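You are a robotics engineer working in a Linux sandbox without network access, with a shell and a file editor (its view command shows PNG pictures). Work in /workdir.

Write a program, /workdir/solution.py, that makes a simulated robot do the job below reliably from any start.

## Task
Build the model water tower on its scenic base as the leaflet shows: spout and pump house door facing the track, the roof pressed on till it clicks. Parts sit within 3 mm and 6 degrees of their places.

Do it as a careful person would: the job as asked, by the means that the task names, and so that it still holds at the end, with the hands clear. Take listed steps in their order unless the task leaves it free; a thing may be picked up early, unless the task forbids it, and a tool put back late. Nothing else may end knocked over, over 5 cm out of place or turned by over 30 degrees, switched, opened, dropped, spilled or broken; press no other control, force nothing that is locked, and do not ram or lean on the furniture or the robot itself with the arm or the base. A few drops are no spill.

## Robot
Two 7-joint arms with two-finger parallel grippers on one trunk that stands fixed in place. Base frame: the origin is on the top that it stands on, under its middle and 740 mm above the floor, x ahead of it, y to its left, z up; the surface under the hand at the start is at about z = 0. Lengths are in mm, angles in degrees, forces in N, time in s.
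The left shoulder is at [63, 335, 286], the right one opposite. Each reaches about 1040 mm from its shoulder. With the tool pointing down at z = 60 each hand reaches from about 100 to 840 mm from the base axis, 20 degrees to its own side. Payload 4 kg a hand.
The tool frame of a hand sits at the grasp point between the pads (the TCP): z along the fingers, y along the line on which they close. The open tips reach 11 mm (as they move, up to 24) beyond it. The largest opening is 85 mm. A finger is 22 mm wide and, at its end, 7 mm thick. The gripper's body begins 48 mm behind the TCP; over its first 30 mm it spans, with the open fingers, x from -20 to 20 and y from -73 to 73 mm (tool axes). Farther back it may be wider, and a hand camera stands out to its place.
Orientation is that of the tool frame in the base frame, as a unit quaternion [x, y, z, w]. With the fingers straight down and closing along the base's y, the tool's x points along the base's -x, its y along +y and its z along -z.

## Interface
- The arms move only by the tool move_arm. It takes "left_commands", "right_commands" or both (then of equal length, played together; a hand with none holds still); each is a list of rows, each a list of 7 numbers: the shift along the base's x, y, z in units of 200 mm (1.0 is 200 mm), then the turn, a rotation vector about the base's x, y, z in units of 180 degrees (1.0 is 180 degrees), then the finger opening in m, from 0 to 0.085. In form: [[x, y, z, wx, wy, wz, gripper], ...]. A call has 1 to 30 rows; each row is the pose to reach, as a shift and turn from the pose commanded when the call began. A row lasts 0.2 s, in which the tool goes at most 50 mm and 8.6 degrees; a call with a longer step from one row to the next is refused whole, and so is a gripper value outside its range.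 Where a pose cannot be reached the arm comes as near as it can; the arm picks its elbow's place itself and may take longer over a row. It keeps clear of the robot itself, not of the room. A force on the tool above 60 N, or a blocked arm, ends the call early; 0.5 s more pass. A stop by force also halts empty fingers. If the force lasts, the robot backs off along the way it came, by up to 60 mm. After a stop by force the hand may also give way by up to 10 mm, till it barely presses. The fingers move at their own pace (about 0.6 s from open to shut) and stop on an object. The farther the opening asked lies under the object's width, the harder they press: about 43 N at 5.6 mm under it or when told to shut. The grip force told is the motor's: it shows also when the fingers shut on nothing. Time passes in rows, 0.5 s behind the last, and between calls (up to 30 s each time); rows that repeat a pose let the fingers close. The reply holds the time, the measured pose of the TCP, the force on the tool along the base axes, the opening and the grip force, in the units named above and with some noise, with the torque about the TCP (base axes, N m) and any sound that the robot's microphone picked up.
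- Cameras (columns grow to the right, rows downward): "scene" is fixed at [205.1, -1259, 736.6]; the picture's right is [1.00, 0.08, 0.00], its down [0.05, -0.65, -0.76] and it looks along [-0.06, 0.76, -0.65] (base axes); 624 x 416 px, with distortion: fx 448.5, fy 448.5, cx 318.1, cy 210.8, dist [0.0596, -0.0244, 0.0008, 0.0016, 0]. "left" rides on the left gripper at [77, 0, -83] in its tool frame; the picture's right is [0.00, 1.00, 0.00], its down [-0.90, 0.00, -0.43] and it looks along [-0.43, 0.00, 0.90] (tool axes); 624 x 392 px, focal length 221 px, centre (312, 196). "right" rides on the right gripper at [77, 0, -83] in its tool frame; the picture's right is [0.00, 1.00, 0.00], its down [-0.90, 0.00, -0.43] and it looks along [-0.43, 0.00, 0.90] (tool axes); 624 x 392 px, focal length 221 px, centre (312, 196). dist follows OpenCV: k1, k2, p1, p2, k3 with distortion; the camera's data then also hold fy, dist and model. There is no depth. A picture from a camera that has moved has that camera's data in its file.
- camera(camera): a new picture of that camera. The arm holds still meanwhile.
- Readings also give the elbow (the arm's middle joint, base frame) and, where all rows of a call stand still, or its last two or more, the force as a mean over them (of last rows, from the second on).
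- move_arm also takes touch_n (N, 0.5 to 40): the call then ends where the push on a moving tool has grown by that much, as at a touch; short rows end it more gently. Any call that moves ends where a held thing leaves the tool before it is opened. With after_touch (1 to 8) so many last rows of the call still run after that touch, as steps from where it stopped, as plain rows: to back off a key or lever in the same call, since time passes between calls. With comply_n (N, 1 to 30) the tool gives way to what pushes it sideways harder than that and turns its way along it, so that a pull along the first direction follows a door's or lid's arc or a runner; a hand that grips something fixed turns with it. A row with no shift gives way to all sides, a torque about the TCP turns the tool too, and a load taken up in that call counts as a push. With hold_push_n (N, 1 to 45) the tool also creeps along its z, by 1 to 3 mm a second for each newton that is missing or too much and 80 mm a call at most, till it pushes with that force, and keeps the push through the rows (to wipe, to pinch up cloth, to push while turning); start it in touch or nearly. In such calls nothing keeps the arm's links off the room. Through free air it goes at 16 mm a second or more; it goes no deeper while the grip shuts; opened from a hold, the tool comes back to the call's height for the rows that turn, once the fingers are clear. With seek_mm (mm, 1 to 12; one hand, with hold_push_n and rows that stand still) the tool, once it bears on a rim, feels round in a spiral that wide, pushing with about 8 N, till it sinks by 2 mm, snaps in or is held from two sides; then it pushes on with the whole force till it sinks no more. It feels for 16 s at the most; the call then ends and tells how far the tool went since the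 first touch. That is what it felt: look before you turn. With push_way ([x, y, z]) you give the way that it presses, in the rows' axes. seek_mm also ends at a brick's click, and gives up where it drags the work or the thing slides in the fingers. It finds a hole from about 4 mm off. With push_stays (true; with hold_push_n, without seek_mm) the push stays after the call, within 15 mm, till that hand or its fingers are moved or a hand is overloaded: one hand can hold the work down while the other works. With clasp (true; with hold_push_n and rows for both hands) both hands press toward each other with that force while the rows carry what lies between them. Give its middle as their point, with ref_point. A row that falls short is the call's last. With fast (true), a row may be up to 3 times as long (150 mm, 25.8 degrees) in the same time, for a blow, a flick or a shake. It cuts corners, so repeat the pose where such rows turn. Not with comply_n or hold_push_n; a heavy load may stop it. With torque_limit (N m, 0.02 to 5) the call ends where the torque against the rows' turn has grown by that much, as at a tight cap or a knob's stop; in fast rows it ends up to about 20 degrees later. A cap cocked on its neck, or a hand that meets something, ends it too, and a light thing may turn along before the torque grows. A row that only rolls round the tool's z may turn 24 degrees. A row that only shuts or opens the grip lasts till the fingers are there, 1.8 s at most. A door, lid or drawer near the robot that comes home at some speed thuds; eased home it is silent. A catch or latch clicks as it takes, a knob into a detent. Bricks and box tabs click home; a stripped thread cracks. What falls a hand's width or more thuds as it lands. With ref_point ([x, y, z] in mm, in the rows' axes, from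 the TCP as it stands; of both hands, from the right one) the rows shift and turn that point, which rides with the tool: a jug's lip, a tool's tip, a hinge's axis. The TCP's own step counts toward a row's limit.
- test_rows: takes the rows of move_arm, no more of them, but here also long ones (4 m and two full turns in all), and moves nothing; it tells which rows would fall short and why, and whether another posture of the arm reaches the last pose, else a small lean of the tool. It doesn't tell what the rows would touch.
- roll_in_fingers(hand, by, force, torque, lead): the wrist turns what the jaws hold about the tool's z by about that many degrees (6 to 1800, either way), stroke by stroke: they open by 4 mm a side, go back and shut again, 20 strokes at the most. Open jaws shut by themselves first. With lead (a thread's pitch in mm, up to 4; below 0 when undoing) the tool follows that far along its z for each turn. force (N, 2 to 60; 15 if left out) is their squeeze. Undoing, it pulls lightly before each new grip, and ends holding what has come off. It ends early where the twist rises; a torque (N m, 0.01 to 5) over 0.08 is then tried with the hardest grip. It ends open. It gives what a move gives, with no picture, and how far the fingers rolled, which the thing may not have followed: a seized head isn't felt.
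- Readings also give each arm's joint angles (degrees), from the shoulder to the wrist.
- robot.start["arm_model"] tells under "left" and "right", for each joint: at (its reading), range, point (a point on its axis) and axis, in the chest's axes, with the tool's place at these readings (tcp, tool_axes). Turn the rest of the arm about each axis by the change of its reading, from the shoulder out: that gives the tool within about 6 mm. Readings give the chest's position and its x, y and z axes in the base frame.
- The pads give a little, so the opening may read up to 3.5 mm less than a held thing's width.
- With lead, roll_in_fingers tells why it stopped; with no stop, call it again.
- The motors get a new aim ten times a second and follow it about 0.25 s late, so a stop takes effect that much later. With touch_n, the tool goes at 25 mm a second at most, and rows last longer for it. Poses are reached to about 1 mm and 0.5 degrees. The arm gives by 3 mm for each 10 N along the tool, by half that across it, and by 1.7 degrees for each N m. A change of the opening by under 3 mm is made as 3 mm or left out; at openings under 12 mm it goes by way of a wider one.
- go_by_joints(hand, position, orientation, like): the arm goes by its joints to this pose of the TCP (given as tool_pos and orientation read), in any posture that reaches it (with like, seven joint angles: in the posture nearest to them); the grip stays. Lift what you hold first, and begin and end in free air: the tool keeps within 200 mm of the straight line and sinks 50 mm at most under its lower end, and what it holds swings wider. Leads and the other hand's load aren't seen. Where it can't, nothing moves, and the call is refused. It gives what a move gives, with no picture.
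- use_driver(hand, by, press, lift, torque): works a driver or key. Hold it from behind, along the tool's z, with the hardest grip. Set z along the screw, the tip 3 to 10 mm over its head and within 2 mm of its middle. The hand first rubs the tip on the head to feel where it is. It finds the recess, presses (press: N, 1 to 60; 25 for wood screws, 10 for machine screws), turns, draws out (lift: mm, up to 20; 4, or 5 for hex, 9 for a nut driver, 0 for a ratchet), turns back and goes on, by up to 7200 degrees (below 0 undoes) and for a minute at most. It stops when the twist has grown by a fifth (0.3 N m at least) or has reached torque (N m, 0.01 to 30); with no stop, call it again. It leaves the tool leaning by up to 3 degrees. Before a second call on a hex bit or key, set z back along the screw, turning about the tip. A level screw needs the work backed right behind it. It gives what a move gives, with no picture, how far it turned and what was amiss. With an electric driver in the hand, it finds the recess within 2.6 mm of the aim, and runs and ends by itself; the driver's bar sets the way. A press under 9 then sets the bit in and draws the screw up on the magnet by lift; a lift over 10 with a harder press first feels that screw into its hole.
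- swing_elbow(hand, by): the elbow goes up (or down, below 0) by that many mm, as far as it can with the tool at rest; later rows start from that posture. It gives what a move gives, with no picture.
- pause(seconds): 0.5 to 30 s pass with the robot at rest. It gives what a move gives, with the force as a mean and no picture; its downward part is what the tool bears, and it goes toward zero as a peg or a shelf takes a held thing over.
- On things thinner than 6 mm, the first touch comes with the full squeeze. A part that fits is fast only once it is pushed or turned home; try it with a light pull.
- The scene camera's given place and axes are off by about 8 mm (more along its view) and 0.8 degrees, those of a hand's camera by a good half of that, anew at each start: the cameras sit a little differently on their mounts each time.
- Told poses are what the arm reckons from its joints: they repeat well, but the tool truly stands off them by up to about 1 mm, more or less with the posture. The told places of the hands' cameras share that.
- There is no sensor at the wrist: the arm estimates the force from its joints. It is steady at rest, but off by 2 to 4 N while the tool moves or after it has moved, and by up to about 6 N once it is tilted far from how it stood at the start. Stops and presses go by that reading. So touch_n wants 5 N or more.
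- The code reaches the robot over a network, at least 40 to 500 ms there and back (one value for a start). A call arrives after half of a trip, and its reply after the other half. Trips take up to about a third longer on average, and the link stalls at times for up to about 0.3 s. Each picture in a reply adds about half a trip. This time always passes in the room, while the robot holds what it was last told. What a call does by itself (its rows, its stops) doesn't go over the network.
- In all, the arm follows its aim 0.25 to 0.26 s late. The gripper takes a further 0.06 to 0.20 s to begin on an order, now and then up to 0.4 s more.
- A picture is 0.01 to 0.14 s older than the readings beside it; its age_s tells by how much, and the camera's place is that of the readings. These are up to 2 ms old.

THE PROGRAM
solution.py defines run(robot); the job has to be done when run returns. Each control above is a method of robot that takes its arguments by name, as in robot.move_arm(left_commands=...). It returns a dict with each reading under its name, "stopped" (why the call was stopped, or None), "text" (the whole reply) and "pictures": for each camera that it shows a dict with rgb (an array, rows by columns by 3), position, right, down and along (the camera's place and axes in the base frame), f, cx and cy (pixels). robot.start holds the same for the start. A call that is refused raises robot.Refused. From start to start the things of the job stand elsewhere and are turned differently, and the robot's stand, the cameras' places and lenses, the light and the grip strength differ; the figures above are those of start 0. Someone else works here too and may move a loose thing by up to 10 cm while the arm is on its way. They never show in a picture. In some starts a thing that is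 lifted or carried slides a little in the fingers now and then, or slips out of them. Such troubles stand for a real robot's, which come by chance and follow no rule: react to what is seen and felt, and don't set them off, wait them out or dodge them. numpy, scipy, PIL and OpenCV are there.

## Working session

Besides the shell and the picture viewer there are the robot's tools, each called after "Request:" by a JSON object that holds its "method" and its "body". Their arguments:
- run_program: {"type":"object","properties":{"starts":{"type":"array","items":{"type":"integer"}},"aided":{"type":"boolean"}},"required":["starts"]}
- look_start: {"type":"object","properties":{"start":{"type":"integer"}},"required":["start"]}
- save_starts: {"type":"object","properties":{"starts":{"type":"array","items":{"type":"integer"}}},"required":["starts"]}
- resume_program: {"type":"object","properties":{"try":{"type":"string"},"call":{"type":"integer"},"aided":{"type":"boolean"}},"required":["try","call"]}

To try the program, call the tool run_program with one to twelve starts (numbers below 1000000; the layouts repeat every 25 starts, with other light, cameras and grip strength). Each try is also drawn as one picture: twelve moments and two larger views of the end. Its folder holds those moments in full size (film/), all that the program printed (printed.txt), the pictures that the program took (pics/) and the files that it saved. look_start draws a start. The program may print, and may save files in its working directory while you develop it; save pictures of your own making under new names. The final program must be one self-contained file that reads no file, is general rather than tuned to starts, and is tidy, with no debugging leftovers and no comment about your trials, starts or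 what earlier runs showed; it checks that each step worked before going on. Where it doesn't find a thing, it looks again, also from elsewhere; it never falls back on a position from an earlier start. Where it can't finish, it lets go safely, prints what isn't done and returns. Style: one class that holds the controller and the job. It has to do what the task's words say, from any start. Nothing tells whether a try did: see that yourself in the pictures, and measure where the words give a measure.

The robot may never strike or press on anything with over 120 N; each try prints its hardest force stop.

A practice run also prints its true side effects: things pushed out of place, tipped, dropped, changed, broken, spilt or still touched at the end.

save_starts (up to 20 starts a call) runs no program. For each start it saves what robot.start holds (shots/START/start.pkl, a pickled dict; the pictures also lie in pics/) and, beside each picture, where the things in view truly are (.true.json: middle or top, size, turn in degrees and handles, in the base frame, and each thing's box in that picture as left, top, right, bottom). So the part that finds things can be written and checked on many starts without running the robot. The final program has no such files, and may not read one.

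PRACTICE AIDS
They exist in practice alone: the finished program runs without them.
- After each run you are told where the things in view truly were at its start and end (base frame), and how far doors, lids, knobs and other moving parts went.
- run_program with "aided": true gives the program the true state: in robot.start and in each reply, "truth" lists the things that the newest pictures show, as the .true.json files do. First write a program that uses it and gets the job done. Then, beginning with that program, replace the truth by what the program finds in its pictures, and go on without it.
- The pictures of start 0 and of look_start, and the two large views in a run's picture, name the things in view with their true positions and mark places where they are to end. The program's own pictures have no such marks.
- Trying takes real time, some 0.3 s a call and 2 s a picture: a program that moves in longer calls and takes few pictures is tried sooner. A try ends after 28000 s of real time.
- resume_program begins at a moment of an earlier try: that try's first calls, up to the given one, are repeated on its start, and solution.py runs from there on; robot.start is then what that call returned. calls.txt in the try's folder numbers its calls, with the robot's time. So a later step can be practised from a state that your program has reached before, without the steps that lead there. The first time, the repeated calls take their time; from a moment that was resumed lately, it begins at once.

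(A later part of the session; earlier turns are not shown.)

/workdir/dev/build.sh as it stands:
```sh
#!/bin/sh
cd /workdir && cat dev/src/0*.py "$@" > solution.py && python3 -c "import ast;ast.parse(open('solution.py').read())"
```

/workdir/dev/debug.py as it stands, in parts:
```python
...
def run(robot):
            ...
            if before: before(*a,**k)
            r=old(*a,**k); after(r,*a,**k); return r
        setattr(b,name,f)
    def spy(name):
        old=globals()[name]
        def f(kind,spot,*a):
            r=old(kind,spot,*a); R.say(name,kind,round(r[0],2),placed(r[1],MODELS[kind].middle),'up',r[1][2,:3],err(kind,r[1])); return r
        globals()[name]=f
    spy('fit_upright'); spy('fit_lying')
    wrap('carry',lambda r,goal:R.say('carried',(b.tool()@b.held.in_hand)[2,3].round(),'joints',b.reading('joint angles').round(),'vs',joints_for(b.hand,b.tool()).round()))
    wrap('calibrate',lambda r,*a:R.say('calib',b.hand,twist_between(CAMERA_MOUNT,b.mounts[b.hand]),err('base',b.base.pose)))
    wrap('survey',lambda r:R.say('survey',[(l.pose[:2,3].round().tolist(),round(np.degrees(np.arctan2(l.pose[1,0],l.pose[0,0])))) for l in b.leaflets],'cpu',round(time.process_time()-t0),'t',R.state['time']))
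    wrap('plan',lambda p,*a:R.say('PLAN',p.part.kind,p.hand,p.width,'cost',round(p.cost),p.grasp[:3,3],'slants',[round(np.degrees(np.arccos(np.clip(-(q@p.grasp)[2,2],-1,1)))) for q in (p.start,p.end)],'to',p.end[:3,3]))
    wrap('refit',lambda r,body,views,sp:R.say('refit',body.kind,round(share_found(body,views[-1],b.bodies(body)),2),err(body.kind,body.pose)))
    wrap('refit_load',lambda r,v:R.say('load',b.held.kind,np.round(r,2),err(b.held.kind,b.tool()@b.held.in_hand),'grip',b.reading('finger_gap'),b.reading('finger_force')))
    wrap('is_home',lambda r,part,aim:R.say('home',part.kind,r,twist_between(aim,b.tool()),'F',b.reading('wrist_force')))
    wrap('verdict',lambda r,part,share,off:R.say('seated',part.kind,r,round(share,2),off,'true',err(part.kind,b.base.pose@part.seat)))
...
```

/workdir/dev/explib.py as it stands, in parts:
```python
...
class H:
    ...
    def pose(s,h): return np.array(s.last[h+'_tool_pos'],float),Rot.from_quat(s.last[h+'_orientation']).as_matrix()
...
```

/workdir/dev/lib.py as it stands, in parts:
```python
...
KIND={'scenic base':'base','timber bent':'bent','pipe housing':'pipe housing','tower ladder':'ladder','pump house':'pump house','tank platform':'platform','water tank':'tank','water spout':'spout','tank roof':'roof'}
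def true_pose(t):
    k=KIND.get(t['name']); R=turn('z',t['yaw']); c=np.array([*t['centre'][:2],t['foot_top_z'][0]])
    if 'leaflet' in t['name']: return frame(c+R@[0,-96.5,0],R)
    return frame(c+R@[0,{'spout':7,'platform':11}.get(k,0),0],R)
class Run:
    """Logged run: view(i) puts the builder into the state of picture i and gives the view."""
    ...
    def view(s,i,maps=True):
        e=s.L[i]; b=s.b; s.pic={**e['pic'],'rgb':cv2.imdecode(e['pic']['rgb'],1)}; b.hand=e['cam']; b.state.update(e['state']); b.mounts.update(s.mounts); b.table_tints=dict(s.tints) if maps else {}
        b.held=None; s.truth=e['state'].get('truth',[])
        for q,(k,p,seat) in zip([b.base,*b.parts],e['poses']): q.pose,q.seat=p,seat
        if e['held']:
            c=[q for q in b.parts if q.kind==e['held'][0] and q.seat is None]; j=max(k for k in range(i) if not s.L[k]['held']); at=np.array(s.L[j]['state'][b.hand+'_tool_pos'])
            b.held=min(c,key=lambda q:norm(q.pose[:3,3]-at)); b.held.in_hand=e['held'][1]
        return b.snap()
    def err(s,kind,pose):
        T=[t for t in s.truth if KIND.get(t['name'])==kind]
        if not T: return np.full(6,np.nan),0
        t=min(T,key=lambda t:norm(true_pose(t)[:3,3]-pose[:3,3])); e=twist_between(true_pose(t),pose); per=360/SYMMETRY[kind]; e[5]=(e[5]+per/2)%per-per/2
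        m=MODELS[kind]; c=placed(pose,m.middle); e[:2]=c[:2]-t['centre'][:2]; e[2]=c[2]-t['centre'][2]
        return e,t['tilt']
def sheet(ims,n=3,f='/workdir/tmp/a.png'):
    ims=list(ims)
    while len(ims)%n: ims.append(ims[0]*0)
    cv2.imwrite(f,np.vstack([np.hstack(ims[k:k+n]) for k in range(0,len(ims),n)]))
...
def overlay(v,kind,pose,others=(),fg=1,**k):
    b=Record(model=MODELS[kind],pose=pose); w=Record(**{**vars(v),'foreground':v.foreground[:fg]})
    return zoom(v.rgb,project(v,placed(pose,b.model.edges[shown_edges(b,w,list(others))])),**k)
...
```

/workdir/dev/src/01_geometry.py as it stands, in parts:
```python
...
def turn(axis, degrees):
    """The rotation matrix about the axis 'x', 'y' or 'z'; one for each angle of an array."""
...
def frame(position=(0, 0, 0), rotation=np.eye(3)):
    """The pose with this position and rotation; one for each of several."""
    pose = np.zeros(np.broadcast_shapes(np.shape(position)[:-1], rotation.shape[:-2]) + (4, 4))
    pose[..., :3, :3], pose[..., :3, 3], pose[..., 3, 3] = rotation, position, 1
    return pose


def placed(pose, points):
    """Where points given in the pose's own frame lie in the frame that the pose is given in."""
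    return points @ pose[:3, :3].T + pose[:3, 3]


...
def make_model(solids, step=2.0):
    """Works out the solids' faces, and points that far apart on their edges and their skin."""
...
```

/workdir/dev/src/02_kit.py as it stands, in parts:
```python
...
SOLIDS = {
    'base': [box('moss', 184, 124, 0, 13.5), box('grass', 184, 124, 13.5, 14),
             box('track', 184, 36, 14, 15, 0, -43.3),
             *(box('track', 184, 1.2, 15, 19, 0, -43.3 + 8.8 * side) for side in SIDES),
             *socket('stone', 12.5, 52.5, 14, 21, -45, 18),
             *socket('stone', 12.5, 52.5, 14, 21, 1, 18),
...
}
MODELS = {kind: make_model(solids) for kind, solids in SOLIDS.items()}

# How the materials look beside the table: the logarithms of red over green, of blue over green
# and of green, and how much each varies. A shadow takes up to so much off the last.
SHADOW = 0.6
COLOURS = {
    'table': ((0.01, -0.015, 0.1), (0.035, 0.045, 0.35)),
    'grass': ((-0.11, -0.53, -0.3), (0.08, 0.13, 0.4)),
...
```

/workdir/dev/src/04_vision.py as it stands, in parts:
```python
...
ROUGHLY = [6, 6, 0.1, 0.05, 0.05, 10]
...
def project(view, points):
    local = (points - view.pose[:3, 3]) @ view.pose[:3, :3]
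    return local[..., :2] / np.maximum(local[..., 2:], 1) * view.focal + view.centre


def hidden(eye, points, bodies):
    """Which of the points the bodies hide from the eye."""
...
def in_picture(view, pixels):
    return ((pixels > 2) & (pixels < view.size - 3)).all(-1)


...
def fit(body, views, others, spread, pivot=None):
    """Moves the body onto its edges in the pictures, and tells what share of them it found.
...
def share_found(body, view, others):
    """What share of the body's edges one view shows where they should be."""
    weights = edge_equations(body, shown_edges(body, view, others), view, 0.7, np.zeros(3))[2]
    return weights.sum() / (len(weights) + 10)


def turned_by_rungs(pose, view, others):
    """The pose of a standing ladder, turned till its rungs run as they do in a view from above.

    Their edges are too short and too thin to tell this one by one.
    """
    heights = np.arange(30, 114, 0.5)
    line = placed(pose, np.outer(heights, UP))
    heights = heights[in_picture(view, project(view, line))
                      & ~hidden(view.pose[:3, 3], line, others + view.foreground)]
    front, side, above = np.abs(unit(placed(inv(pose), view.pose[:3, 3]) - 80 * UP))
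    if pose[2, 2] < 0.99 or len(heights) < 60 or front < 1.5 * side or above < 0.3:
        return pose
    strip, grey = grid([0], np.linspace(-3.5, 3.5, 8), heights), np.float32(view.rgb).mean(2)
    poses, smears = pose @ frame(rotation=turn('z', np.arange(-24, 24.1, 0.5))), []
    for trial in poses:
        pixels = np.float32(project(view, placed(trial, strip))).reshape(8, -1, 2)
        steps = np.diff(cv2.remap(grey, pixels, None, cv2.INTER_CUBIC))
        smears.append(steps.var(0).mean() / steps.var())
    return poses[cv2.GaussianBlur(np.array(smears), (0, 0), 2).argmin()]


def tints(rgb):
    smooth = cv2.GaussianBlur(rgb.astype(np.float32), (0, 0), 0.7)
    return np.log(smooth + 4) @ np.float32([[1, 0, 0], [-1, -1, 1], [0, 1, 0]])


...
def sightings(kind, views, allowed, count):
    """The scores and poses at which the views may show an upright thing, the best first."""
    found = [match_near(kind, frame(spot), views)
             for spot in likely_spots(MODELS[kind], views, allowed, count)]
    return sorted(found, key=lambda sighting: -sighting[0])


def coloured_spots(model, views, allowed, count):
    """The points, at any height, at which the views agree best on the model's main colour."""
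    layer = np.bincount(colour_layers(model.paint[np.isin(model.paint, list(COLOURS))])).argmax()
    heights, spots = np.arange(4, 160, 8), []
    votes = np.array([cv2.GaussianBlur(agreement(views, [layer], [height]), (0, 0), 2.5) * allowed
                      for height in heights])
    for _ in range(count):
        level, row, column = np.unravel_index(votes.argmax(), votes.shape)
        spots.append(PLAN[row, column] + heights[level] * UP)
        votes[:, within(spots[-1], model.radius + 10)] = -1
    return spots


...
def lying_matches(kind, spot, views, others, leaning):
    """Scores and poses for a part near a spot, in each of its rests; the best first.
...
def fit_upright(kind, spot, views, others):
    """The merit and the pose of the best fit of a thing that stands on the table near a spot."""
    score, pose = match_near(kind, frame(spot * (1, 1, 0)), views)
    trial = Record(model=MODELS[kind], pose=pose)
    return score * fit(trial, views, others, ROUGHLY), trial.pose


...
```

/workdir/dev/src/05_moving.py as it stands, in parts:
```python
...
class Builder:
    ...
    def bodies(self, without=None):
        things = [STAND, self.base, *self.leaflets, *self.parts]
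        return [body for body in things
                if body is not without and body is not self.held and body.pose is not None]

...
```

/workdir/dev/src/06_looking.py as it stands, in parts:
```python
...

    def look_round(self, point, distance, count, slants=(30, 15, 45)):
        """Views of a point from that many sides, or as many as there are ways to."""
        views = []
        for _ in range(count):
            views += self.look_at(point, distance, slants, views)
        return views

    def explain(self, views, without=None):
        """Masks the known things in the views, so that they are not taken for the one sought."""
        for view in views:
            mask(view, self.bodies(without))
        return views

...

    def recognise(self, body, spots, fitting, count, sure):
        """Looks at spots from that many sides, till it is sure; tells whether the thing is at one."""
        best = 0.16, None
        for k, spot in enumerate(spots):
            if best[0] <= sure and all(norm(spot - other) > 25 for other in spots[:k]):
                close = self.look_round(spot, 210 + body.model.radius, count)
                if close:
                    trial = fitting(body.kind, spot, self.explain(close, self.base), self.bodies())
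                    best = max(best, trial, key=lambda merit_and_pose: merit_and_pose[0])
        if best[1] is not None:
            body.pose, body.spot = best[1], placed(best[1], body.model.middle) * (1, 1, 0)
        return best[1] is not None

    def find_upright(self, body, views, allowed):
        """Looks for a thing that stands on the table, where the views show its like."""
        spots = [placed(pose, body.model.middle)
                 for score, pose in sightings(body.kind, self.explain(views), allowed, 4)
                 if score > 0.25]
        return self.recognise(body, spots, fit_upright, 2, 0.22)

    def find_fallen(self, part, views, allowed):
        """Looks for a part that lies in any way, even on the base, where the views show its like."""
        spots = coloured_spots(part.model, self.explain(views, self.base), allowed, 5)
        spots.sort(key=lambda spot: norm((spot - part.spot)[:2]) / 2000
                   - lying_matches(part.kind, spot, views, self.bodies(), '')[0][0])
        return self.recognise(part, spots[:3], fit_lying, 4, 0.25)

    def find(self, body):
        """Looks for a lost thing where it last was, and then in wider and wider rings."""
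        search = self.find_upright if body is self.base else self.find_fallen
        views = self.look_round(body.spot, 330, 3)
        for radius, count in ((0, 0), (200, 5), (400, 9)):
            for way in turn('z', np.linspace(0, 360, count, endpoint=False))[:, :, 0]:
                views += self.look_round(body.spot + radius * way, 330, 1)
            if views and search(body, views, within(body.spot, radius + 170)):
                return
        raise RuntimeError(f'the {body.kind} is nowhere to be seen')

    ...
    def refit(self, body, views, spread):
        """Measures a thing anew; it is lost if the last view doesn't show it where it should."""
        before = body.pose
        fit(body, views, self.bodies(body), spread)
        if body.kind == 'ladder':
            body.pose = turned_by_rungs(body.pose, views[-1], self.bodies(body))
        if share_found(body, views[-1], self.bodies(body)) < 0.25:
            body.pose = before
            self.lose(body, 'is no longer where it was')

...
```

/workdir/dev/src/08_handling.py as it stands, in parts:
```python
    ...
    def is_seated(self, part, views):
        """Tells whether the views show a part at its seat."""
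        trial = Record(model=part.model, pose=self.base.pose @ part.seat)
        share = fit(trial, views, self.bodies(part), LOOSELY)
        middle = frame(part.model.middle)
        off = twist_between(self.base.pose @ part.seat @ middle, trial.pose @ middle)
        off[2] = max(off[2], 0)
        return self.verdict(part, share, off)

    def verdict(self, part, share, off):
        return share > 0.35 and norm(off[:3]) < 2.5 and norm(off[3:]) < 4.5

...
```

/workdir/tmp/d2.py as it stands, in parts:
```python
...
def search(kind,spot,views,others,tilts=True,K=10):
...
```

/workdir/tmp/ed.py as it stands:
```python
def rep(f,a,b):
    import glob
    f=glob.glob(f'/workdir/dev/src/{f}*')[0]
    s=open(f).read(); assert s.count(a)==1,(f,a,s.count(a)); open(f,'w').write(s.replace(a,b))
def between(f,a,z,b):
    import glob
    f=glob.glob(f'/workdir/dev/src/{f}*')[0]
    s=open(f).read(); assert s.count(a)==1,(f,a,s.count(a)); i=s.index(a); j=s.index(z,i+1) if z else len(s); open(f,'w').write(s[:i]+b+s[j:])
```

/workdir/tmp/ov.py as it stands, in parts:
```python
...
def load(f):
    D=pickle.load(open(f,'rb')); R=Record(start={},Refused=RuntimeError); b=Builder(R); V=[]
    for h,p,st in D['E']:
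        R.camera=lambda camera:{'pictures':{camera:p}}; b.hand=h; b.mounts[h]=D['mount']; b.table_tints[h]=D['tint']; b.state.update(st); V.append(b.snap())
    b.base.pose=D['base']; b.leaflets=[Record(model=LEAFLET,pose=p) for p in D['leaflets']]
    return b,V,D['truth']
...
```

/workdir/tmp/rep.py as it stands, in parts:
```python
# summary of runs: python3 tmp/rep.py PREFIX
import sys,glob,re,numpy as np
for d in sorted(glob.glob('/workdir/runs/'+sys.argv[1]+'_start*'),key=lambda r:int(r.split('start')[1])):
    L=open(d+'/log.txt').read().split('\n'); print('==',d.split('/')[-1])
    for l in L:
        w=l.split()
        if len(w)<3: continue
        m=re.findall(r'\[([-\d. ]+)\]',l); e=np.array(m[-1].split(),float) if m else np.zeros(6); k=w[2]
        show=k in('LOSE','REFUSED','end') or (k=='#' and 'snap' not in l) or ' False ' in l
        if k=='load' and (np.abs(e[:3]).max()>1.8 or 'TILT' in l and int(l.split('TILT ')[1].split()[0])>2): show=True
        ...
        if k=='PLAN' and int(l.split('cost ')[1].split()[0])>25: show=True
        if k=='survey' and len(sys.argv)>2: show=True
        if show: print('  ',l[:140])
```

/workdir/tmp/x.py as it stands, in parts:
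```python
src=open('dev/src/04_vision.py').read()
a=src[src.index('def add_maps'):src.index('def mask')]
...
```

```bash
cd /workdir && export OMP_NUM_THREADS=1 OPENBLAS_NUM_THREADS=1 && cat > tmp/h4.py <<'E'
exec(open('dev/lib.py').read())
TT={'spout':make_model(SOLIDS['spout'][-1:],1),'pump house':make_model(SOLIDS['pump house'][3:4],1)}
REST={'spout':make_model(SOLIDS['spout'][:-1]),'pump house':make_model(SOLIDS['pump house'][:3])}
S=[o for o in pickle.load(open('tmp/tt.pkl','rb')) if o['kind']==sys.argv[1]]; cur=None; HALF=frame(rotation=turn('z',180))
for o in S:
    if o['run']!=cur: R=Run(o['run']); cur=o['run']
    v=R.view(o['i'],maps=False); k=o['kind']; others=[Record(model=MODELS[a],pose=p) for a,p in o['others']]
    o['edge']=[share_found(Record(model=TT[k],pose=P),v,others+[Record(model=REST[k],pose=P)]) for P in (o['P'],o['P']@HALF)]
    o['whole']=[share_found(Record(model=MODELS[k],pose=P),v,others) for P in (o['P'],o['P']@HALF)]
    if k=='pump house':
        t=tints(v.rgb)-R.tints[R.b.hand]; o['red']=[]
        for P in (o['P'],o['P']@HALF):
            p=placed(P,np.array([[12,7,51.9]])); u=project(v,p)[0]
            o['red'].append(t[int(round(u[1])),int(round(u[0]))] if in_picture(v,u) and not hidden(v.pose[:3,3],p,others+v.foreground)[0] else np.full(3,np.nan))
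pickle.dump(S,open(f'tmp/tt_{sys.argv[1][0]}.pkl','wb'))
for key in ('edge','whole'):
  for lo,hi in ((0,130),(130,200),(200,300)):
    a=np.array([o[key] for o in S if lo<o['dist']<=hi]); d=a[:,0]-a[:,1]
    print(sys.argv[1],key,lo,hi,len(a),'diff pct',np.percentile(d,[0,2,5,10,25,50,90]).round(2).tolist(),'wrong',(d<=0).sum())
if 'red' in S[0]:
    r=np.array([o['red'] for o in S]); print(np.nanpercentile(r[:,0],[0,2,10,50,90,100],axis=0).round(2).tolist()); print(np.nanpercentile(r[:,1],[0,2,10,50,90,98,100],axis=0).round(2).tolist())
E
python3 tmp/h4.py spout > tmp/o0.txt 2>&1 & python3 tmp/h4.py "pump house" > tmp/o1.txt 2>&1; wait; cat tmp/o0.txt tmp/o1.txt
```

```text
spout edge 0 130 8 diff pct [0.33, 0.33, 0.33, 0.33, 0.34, 0.42, 0.51] wrong 0
spout edge 130 200 116 diff pct [-0.02, 0.0, 0.0, 0.0, 0.25, 0.37, 0.57] wrong 19
spout edge 200 300 289 diff pct [-0.36, -0.15, 0.0, 0.03, 0.29, 0.36, 0.51] wrong 28
spout whole 0 130 8 diff pct [0.0, 0.0, 0.0, 0.0, 0.01, 0.03, 0.1] wrong 0
spout whole 130 200 116 diff pct [-0.03, -0.01, -0.0, 0.0, 0.03, 0.05, 0.12] wrong 16
spout whole 200 300 289 diff pct [-0.15, -0.02, 0.0, 0.0, 0.03, 0.07, 0.13] wrong 26
pump house edge 0 130 23 diff pct [0.26, 0.33, 0.41, 0.42, 0.46, 0.52, 0.55] wrong 0
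pump house edge 130 200 29 diff pct [0.0, 0.0, 0.14, 0.38, 0.42, 0.47, 0.52] wrong 2
pump house edge 200 300 249 diff pct [-0.15, -0.02, 0.0, 0.0, 0.28, 0.36, 0.46] wrong 34
pump house whole 0 130 23 diff pct [0.04, 0.04, 0.05, 0.05, 0.06, 0.07, 0.08] wrong 0
pump house whole 130 200 29 diff pct [0.0, 0.0, 0.02, 0.05, 0.06, 0.06, 0.08] wrong 1
pump house whole 200 300 249 diff pct [-0.0, 0.0, 0.0, 0.03, 0.05, 0.06, 0.1] wrong 13
[[0.08, -0.23, -1.35], [0.35, -0.19, -1.14], [0.45, -0.17, -0.78], [0.52, -0.15, -0.53], [0.55, -0.11, -0.32], [0.59, 0.42, -0.2]]
[[-0.3, -0.51, -2.25], [-0.03, -0.13, -1.33], [-0.02, -0.01, -1.0], [-0.0, 0.02, -0.59], [0.02, 0.04, 0.08], [0.14, 0.06, 0.22], [0.23, 0.49, 0.3]]
```

```bash
cd /workdir && export OMP_NUM_THREADS=1 OPENBLAS_NUM_THREADS=1 && cat > tmp/h5.py <<'E'
exec(open('dev/lib.py').read())
ims=[]
for f in 'sp':
    S=pickle.load(open(f'tmp/tt_{f}.pkl','rb')); S=sorted(S,key=lambda o:o['edge'][0]-o['edge'][1])[:12 if f=='s' else 6]
    for o in S:
        R=Run(o['run']); v=R.view(o['i'],maps=False); im=overlay(v,o['kind'],o['P'],size=250,pad=25,show=False)
        cv2.putText(im,f"{o['run'][:3]}_{o['run'][9:]} {o['i']} {o['edge'][0]:.2f} {o['edge'][1]:.2f}",(2,14),0,.5,(0,255,255),1); ims.append(im)
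sheet(ims,6)
E
python3 tmp/h5.py
```

```text
Traceback (most recent call last):
  File "/workdir/tmp/h5.py", line 6, in <module>
    R=Run(o['run']); v=R.view(o['i'],maps=False); im=overlay(v,o['kind'],o['P'],size=250,pad=25,show=False)
                                                     ~~~~~~~^^^^^^^^^^^^^^^^^^^^^^^^^^^^^^^^^^^^^^^^^^^^^^^
  File "<string>", line 44, in overlay
  File "<string>", line 36, in zoom
ValueError: zero-size array to reduction operation minimum which has no identity
```

View /workdir/tmp/a.png

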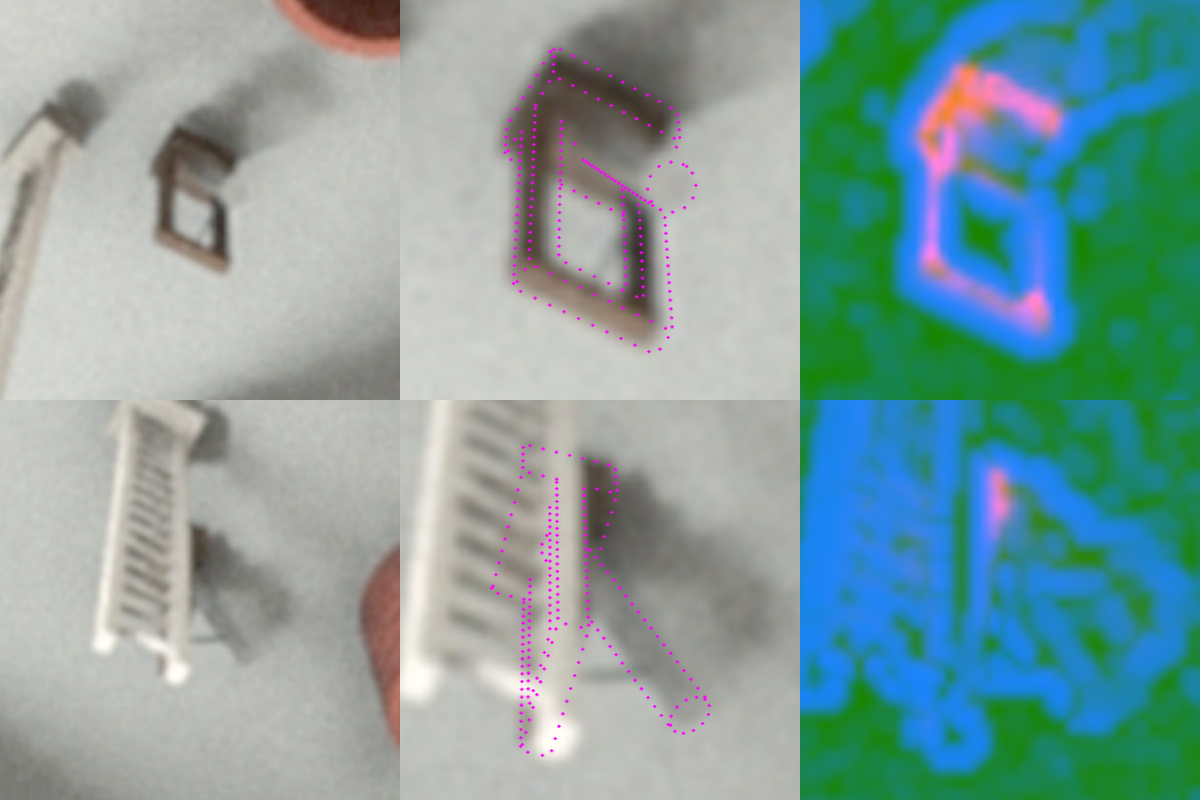

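```bash
cd /workdir && export OMP_NUM_THREADS=1 OPENBLAS_NUM_THREADS=1 && sed -i "s/im=overlay(v,o\['kind'\],o\['P'\],size=250,pad=25,show=False)/im=zoom(v.rgb,project(v,placed(o['P'],MODELS[o['kind']].corners)),size=220,pad=25,show=False)/" tmp/h5.py && python3 tmp/h5.py
```

```text
(no output)
```

View /workdir/tmp/a.png

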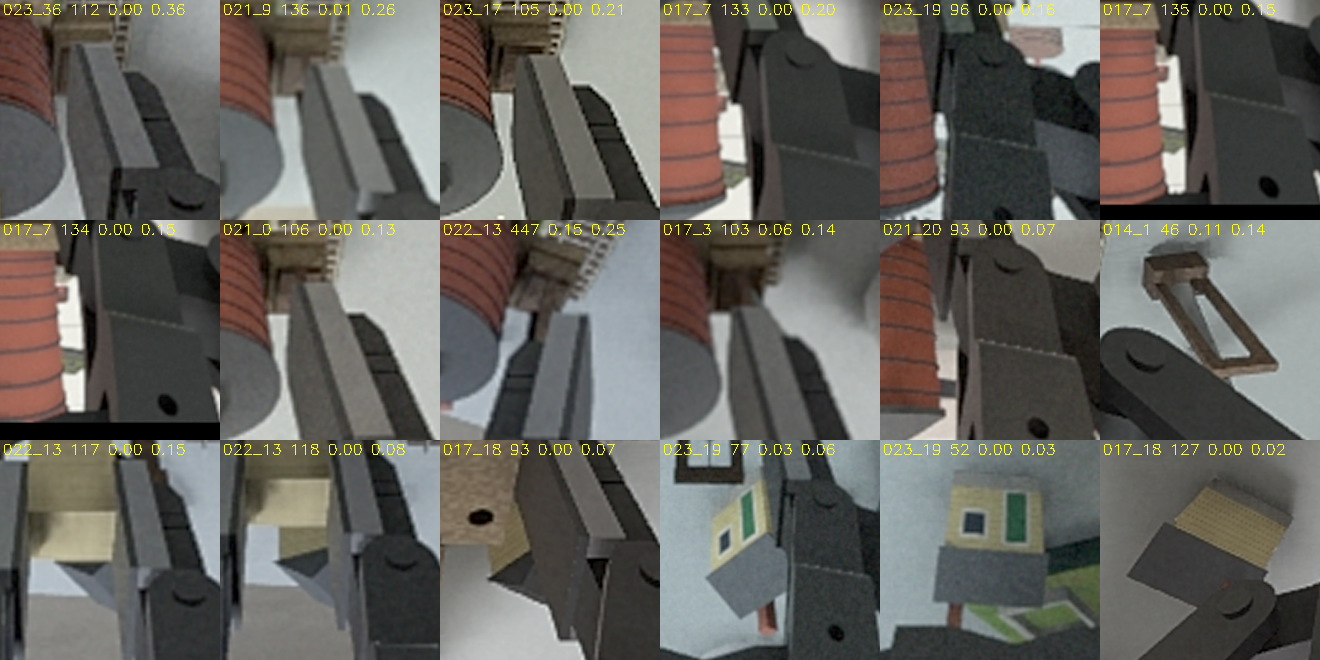

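```bash
cd /workdir && cat tmp/ed.py && cat > tmp/e.py <<'E'
exec(open('tmp/ed.py').read())
rep('02_kit','''MODELS = {kind: make_model(solids) for kind, solids in SOLIDS.items()}
''','''MODELS = {kind: make_model(solids) for kind, solids in SOLIDS.items()}

# The solids that tell the front of a part from its back, and the rest of that part.
TELLTALES = {kind: (make_model(SOLIDS[kind][count:], 1), make_model(SOLIDS[kind][:count]))
             for kind, count in (('spout', 4), ('pump house', 3))}
HALF_TURN = frame(rotation=turn('z', 180))
''')
rep('04_vision','''def turned_by_rungs(''','''def facing(kind, pose, views, others):
    """How much better the views show a part facing as at this pose than the other way round."""
    if kind not in TELLTALES:
        return np.inf
    lead = 0
    for view, (sign, way) in product(views, ((1, pose), (-1, pose @ HALF_TURN))):
        telltale, rest = (Record(model=model, pose=way) for model in TELLTALES[kind])
        lead += sign * share_found(telltale, view, [rest, *others])
    return lead


def turned_by_rungs(''')
rep('06_looking','''    def look_round(self, point, distance, count, slants=(30, 15, 45)):
        """Views of a point from that many sides, or as many as there are ways to."""
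        views = []
''','''    def look_round(self, point, distance, count, slants=(30, 15, 45), earlier=()):
        """Views of a point from that many more sides, or as many as there are ways to."""
        views = list(earlier)
''')
between('06_looking','    def recognise(','    def find_upright(','''    def examine(self, body, spot, fitting, count, sure):
        """The merit and the pose of a thing near a spot, from that many sides; more if in doubt."""
        views, merit, pose = [], 0, None
        for more in (count, 2):
            views = self.look_round(spot, 210 + body.model.radius, more, earlier=views)
            if not views:
                break
            merit, pose = fitting(body.kind, spot, self.explain(views, self.base), self.bodies())
            lead = facing(body.kind, pose, views, self.bodies())
            pose = pose if lead >= 0 else pose @ HALF_TURN
            if merit < sure / 2 or merit > sure and abs(lead) > 0.4:
                break
        return merit, pose

    def recognise(self, body, spots, fitting, count, sure):
        """Examines spots till it is sure of one; tells whether the thing is at any."""
        best = 0.16, None
        for k, spot in enumerate(spots):
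            if best[0] <= sure and all(norm(spot - other) > 25 for other in spots[:k]):
                best = max(best, self.examine(body, spot, fitting, count, sure),
                           key=lambda merit_and_pose: merit_and_pose[0])
        if best[1] is not None:
            body.pose, body.spot = best[1], placed(best[1], body.model.middle) * (1, 1, 0)
        return best[1] is not None

''')
between('06_looking','    def find_upright(','    def find(self','''    def find_upright(self, body, views, allowed):
        """Looks for a thing that stands on the table, where the views show its like."""
        spots = upright_spots(body.kind, self.explain(views), allowed)
        return self.recognise(body, spots, fit_upright, 2, 0.22)

    def find_fallen(self, part, views, allowed):
        """Looks for a part that lies in any way, even on the base, where the views show its like."""
        spots = upright_spots(part.kind, self.explain(views), allowed)[:1]
        spots += coloured_spots(part.model, self.explain(views, self.base), allowed, 5)
        spots.sort(key=lambda spot: norm((spot - part.spot)[:2]) / 2000
                   - lying_matches(part.kind, spot, views, self.bodies(), '')[0][0])
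        return self.recognise(part, spots[:4], fit_lying, 4, 0.25)

''')
rep('04_vision','''def coloured_spots(''','''def upright_spots(kind, views, allowed):
    """The middles of what may well be this thing standing upright, the likeliest first."""
    return [placed(pose, MODELS[kind].middle)
            for score, pose in sightings(kind, views, allowed, 4) if score > 0.25]


def coloured_spots(''')
rep('08_handling','''        return self.verdict(part, share, off)
''','''        return self.verdict(part, share, off) and facing(part.kind, trial.pose, views, self.bodies(part)) > 0
''')
E
python3 tmp/e.py && grep -n "def facing" -A12 dev/src/04_vision.py | head -20
```

```text
def rep(f,a,b):
    import glob
    f=glob.glob(f'/workdir/dev/src/{f}*')[0]
    s=open(f).read(); assert s.count(a)==1,(f,a,s.count(a)); open(f,'w').write(s.replace(a,b))
def between(f,a,z,b):
    import glob
    f=glob.glob(f'/workdir/dev/src/{f}*')[0]
    s=open(f).read(); assert s.count(a)==1,(f,a,s.count(a)); i=s.index(a); j=s.index(z,i+1) if z else len(s); open(f,'w').write(s[:i]+b+s[j:])
131:def facing(kind, pose, views, others):
132-    """How much better the views show a part facing as at this pose than the other way round."""
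133-    if kind not in TELLTALES:
134-        return np.inf
135-    lead = 0
136-    for view, (sign, way) in product(views, ((1, pose), (-1, pose @ HALF_TURN))):
137-        telltale, rest = (Record(model=model, pose=way) for model in TELLTALES[kind])
138-        lead += sign * share_found(telltale, view, [rest, *others])
139-    return lead
140-
141-
142-def turned_by_rungs(pose, view, others):
143-    """The pose of a standing ladder, turned till its rungs run as they do in a view from above.
```

```bash
cd /workdir && export OMP_NUM_THREADS=1 OPENBLAS_NUM_THREADS=1 && cat > tmp/h6.py <<'E'
exec(open('dev/lib.py').read())
import re
kind=sys.argv[1]
for d in sorted(glob.glob('runs/0[12]*/log.txt')):
    run=d.split('/')[1]
    if run<'014': continue
    L=[l for l in open(d) if re.search(f'(fit_upright|found|recog\\w*) {kind}',l)][:1]
    if not L: continue
    R=Run(run); n=int(L[0].split()[1][1:]); views=[R.view(i) for i in (n-1,n)]; R.b.explain(views,R.b.base)
    t=[t for t in R.truth if KIND.get(t['name'])==kind][0]; spot=placed(true_pose(t),MODELS[kind].middle)
    m,P=fit_upright(kind,spot,views,R.b.bodies()); out=[]
    for Q in (P,P@HALF_TURN):
        b=Record(model=MODELS[kind],pose=Q); fit(b,views,R.b.bodies(),ROUGHLY); out.append((round(R.err(kind,b.pose)[0][5]),round(facing(kind,b.pose,views,R.b.bodies()),2)))
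    print(run,kind,round(m,2),out,flush=True)
E
python3 tmp/h6.py spout > tmp/o0.txt 2>&1 & python3 tmp/h6.py "pump house" > tmp/o1.txt 2>&1; wait; cat tmp/o0.txt tmp/o1.txt | sed 's/np.float64//g'
```

```text
021_start0 spout 0.33 [(2, (0.82)), (-178, (-0.82))]
021_start20 spout 0.33 [(1, (0.73)), (-179, (-0.72))]
021_start9 spout 0.29 [(0, (0.81)), (-179, (-0.8))]
022_start13 spout 0.21 [(179, (-0.71)), (0, (0.73))]
023_start17 spout 0.29 [(0, (0.81)), (180, (-0.79))]
023_start19 spout 0.24 [(1, (0.82)), (-178, (-0.76))]
023_start21 spout 0.14 [(-170, (0.16)), (4, (0.29))]
023_start36 spout 0.36 [(0, (0.93)), (180, (-0.91))]
021_start0 pump house 0.36 [(0, (0.79)), (180, (-0.78))]
021_start20 pump house 0.33 [(1, (1.01)), (-179, (-1.0))]
021_start9 pump house 0.35 [(0, (0.82)), (-180, (-0.83))]
022_start13 pump house 0.33 [(0, (0.9)), (180, (-0.91))]
023_start17 pump house 0.39 [(-1, (0.79)), (179, (-0.78))]
023_start19 pump house 0.31 [(0, (0.64)), (180, (-0.64))]
023_start21 pump house 0.34 [(-1, (0.68)), (179, (-0.68))]
023_start36 pump house 0.35 [(1, (0.49)), (-179, (-0.49))]
```

```bash
cd /workdir && cat > tmp/e.py <<'E'
exec(open('tmp/ed.py').read())
rep('06_looking','for more in (count, 2):','for more in (count, 2, 2):')
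rep('06_looking','''        before = body.pose
        fit(body, views, self.bodies(body), spread)
        if body.kind == 'ladder':
            body.pose = turned_by_rungs(body.pose, views[-1], self.bodies(body))
        if share_found(body, views[-1], self.bodies(body)) < 0.25:
''','''        before, others = body.pose, self.bodies(body)
        fit(body, views, others, spread)
        if body.kind == 'ladder':
            body.pose = turned_by_rungs(body.pose, views[-1], others)
        if (share_found(body, views[-1], others) < 0.25
                or facing(body.kind, body.pose, views, others) < -0.25):
''')
E
python3 tmp/e.py && sed -i "s/^    spy('fit_upright'); spy('fit_lying')/    spy('fit_upright'); spy('fit_lying')\n    oldf=facing\n    def newf(kind,pose,views,others):\n        r=oldf(kind,pose,views,others)\n        if r<9: R.say('facing',kind,round(r,2),len(views))\n        return r\n    globals()['facing']=newf/" dev/debug.py && sed -i "s/        if k=='survey'/        if k=='facing' and float(w[-2])<.25: show=True\n        if k=='seated' and (np.abs(e[:3]).max()>2 or abs(e[5])>3): show=True\n        if k=='survey'/" tmp/rep.py && sh dev/build.sh dev/debug.py
```

```text
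(no output)
```

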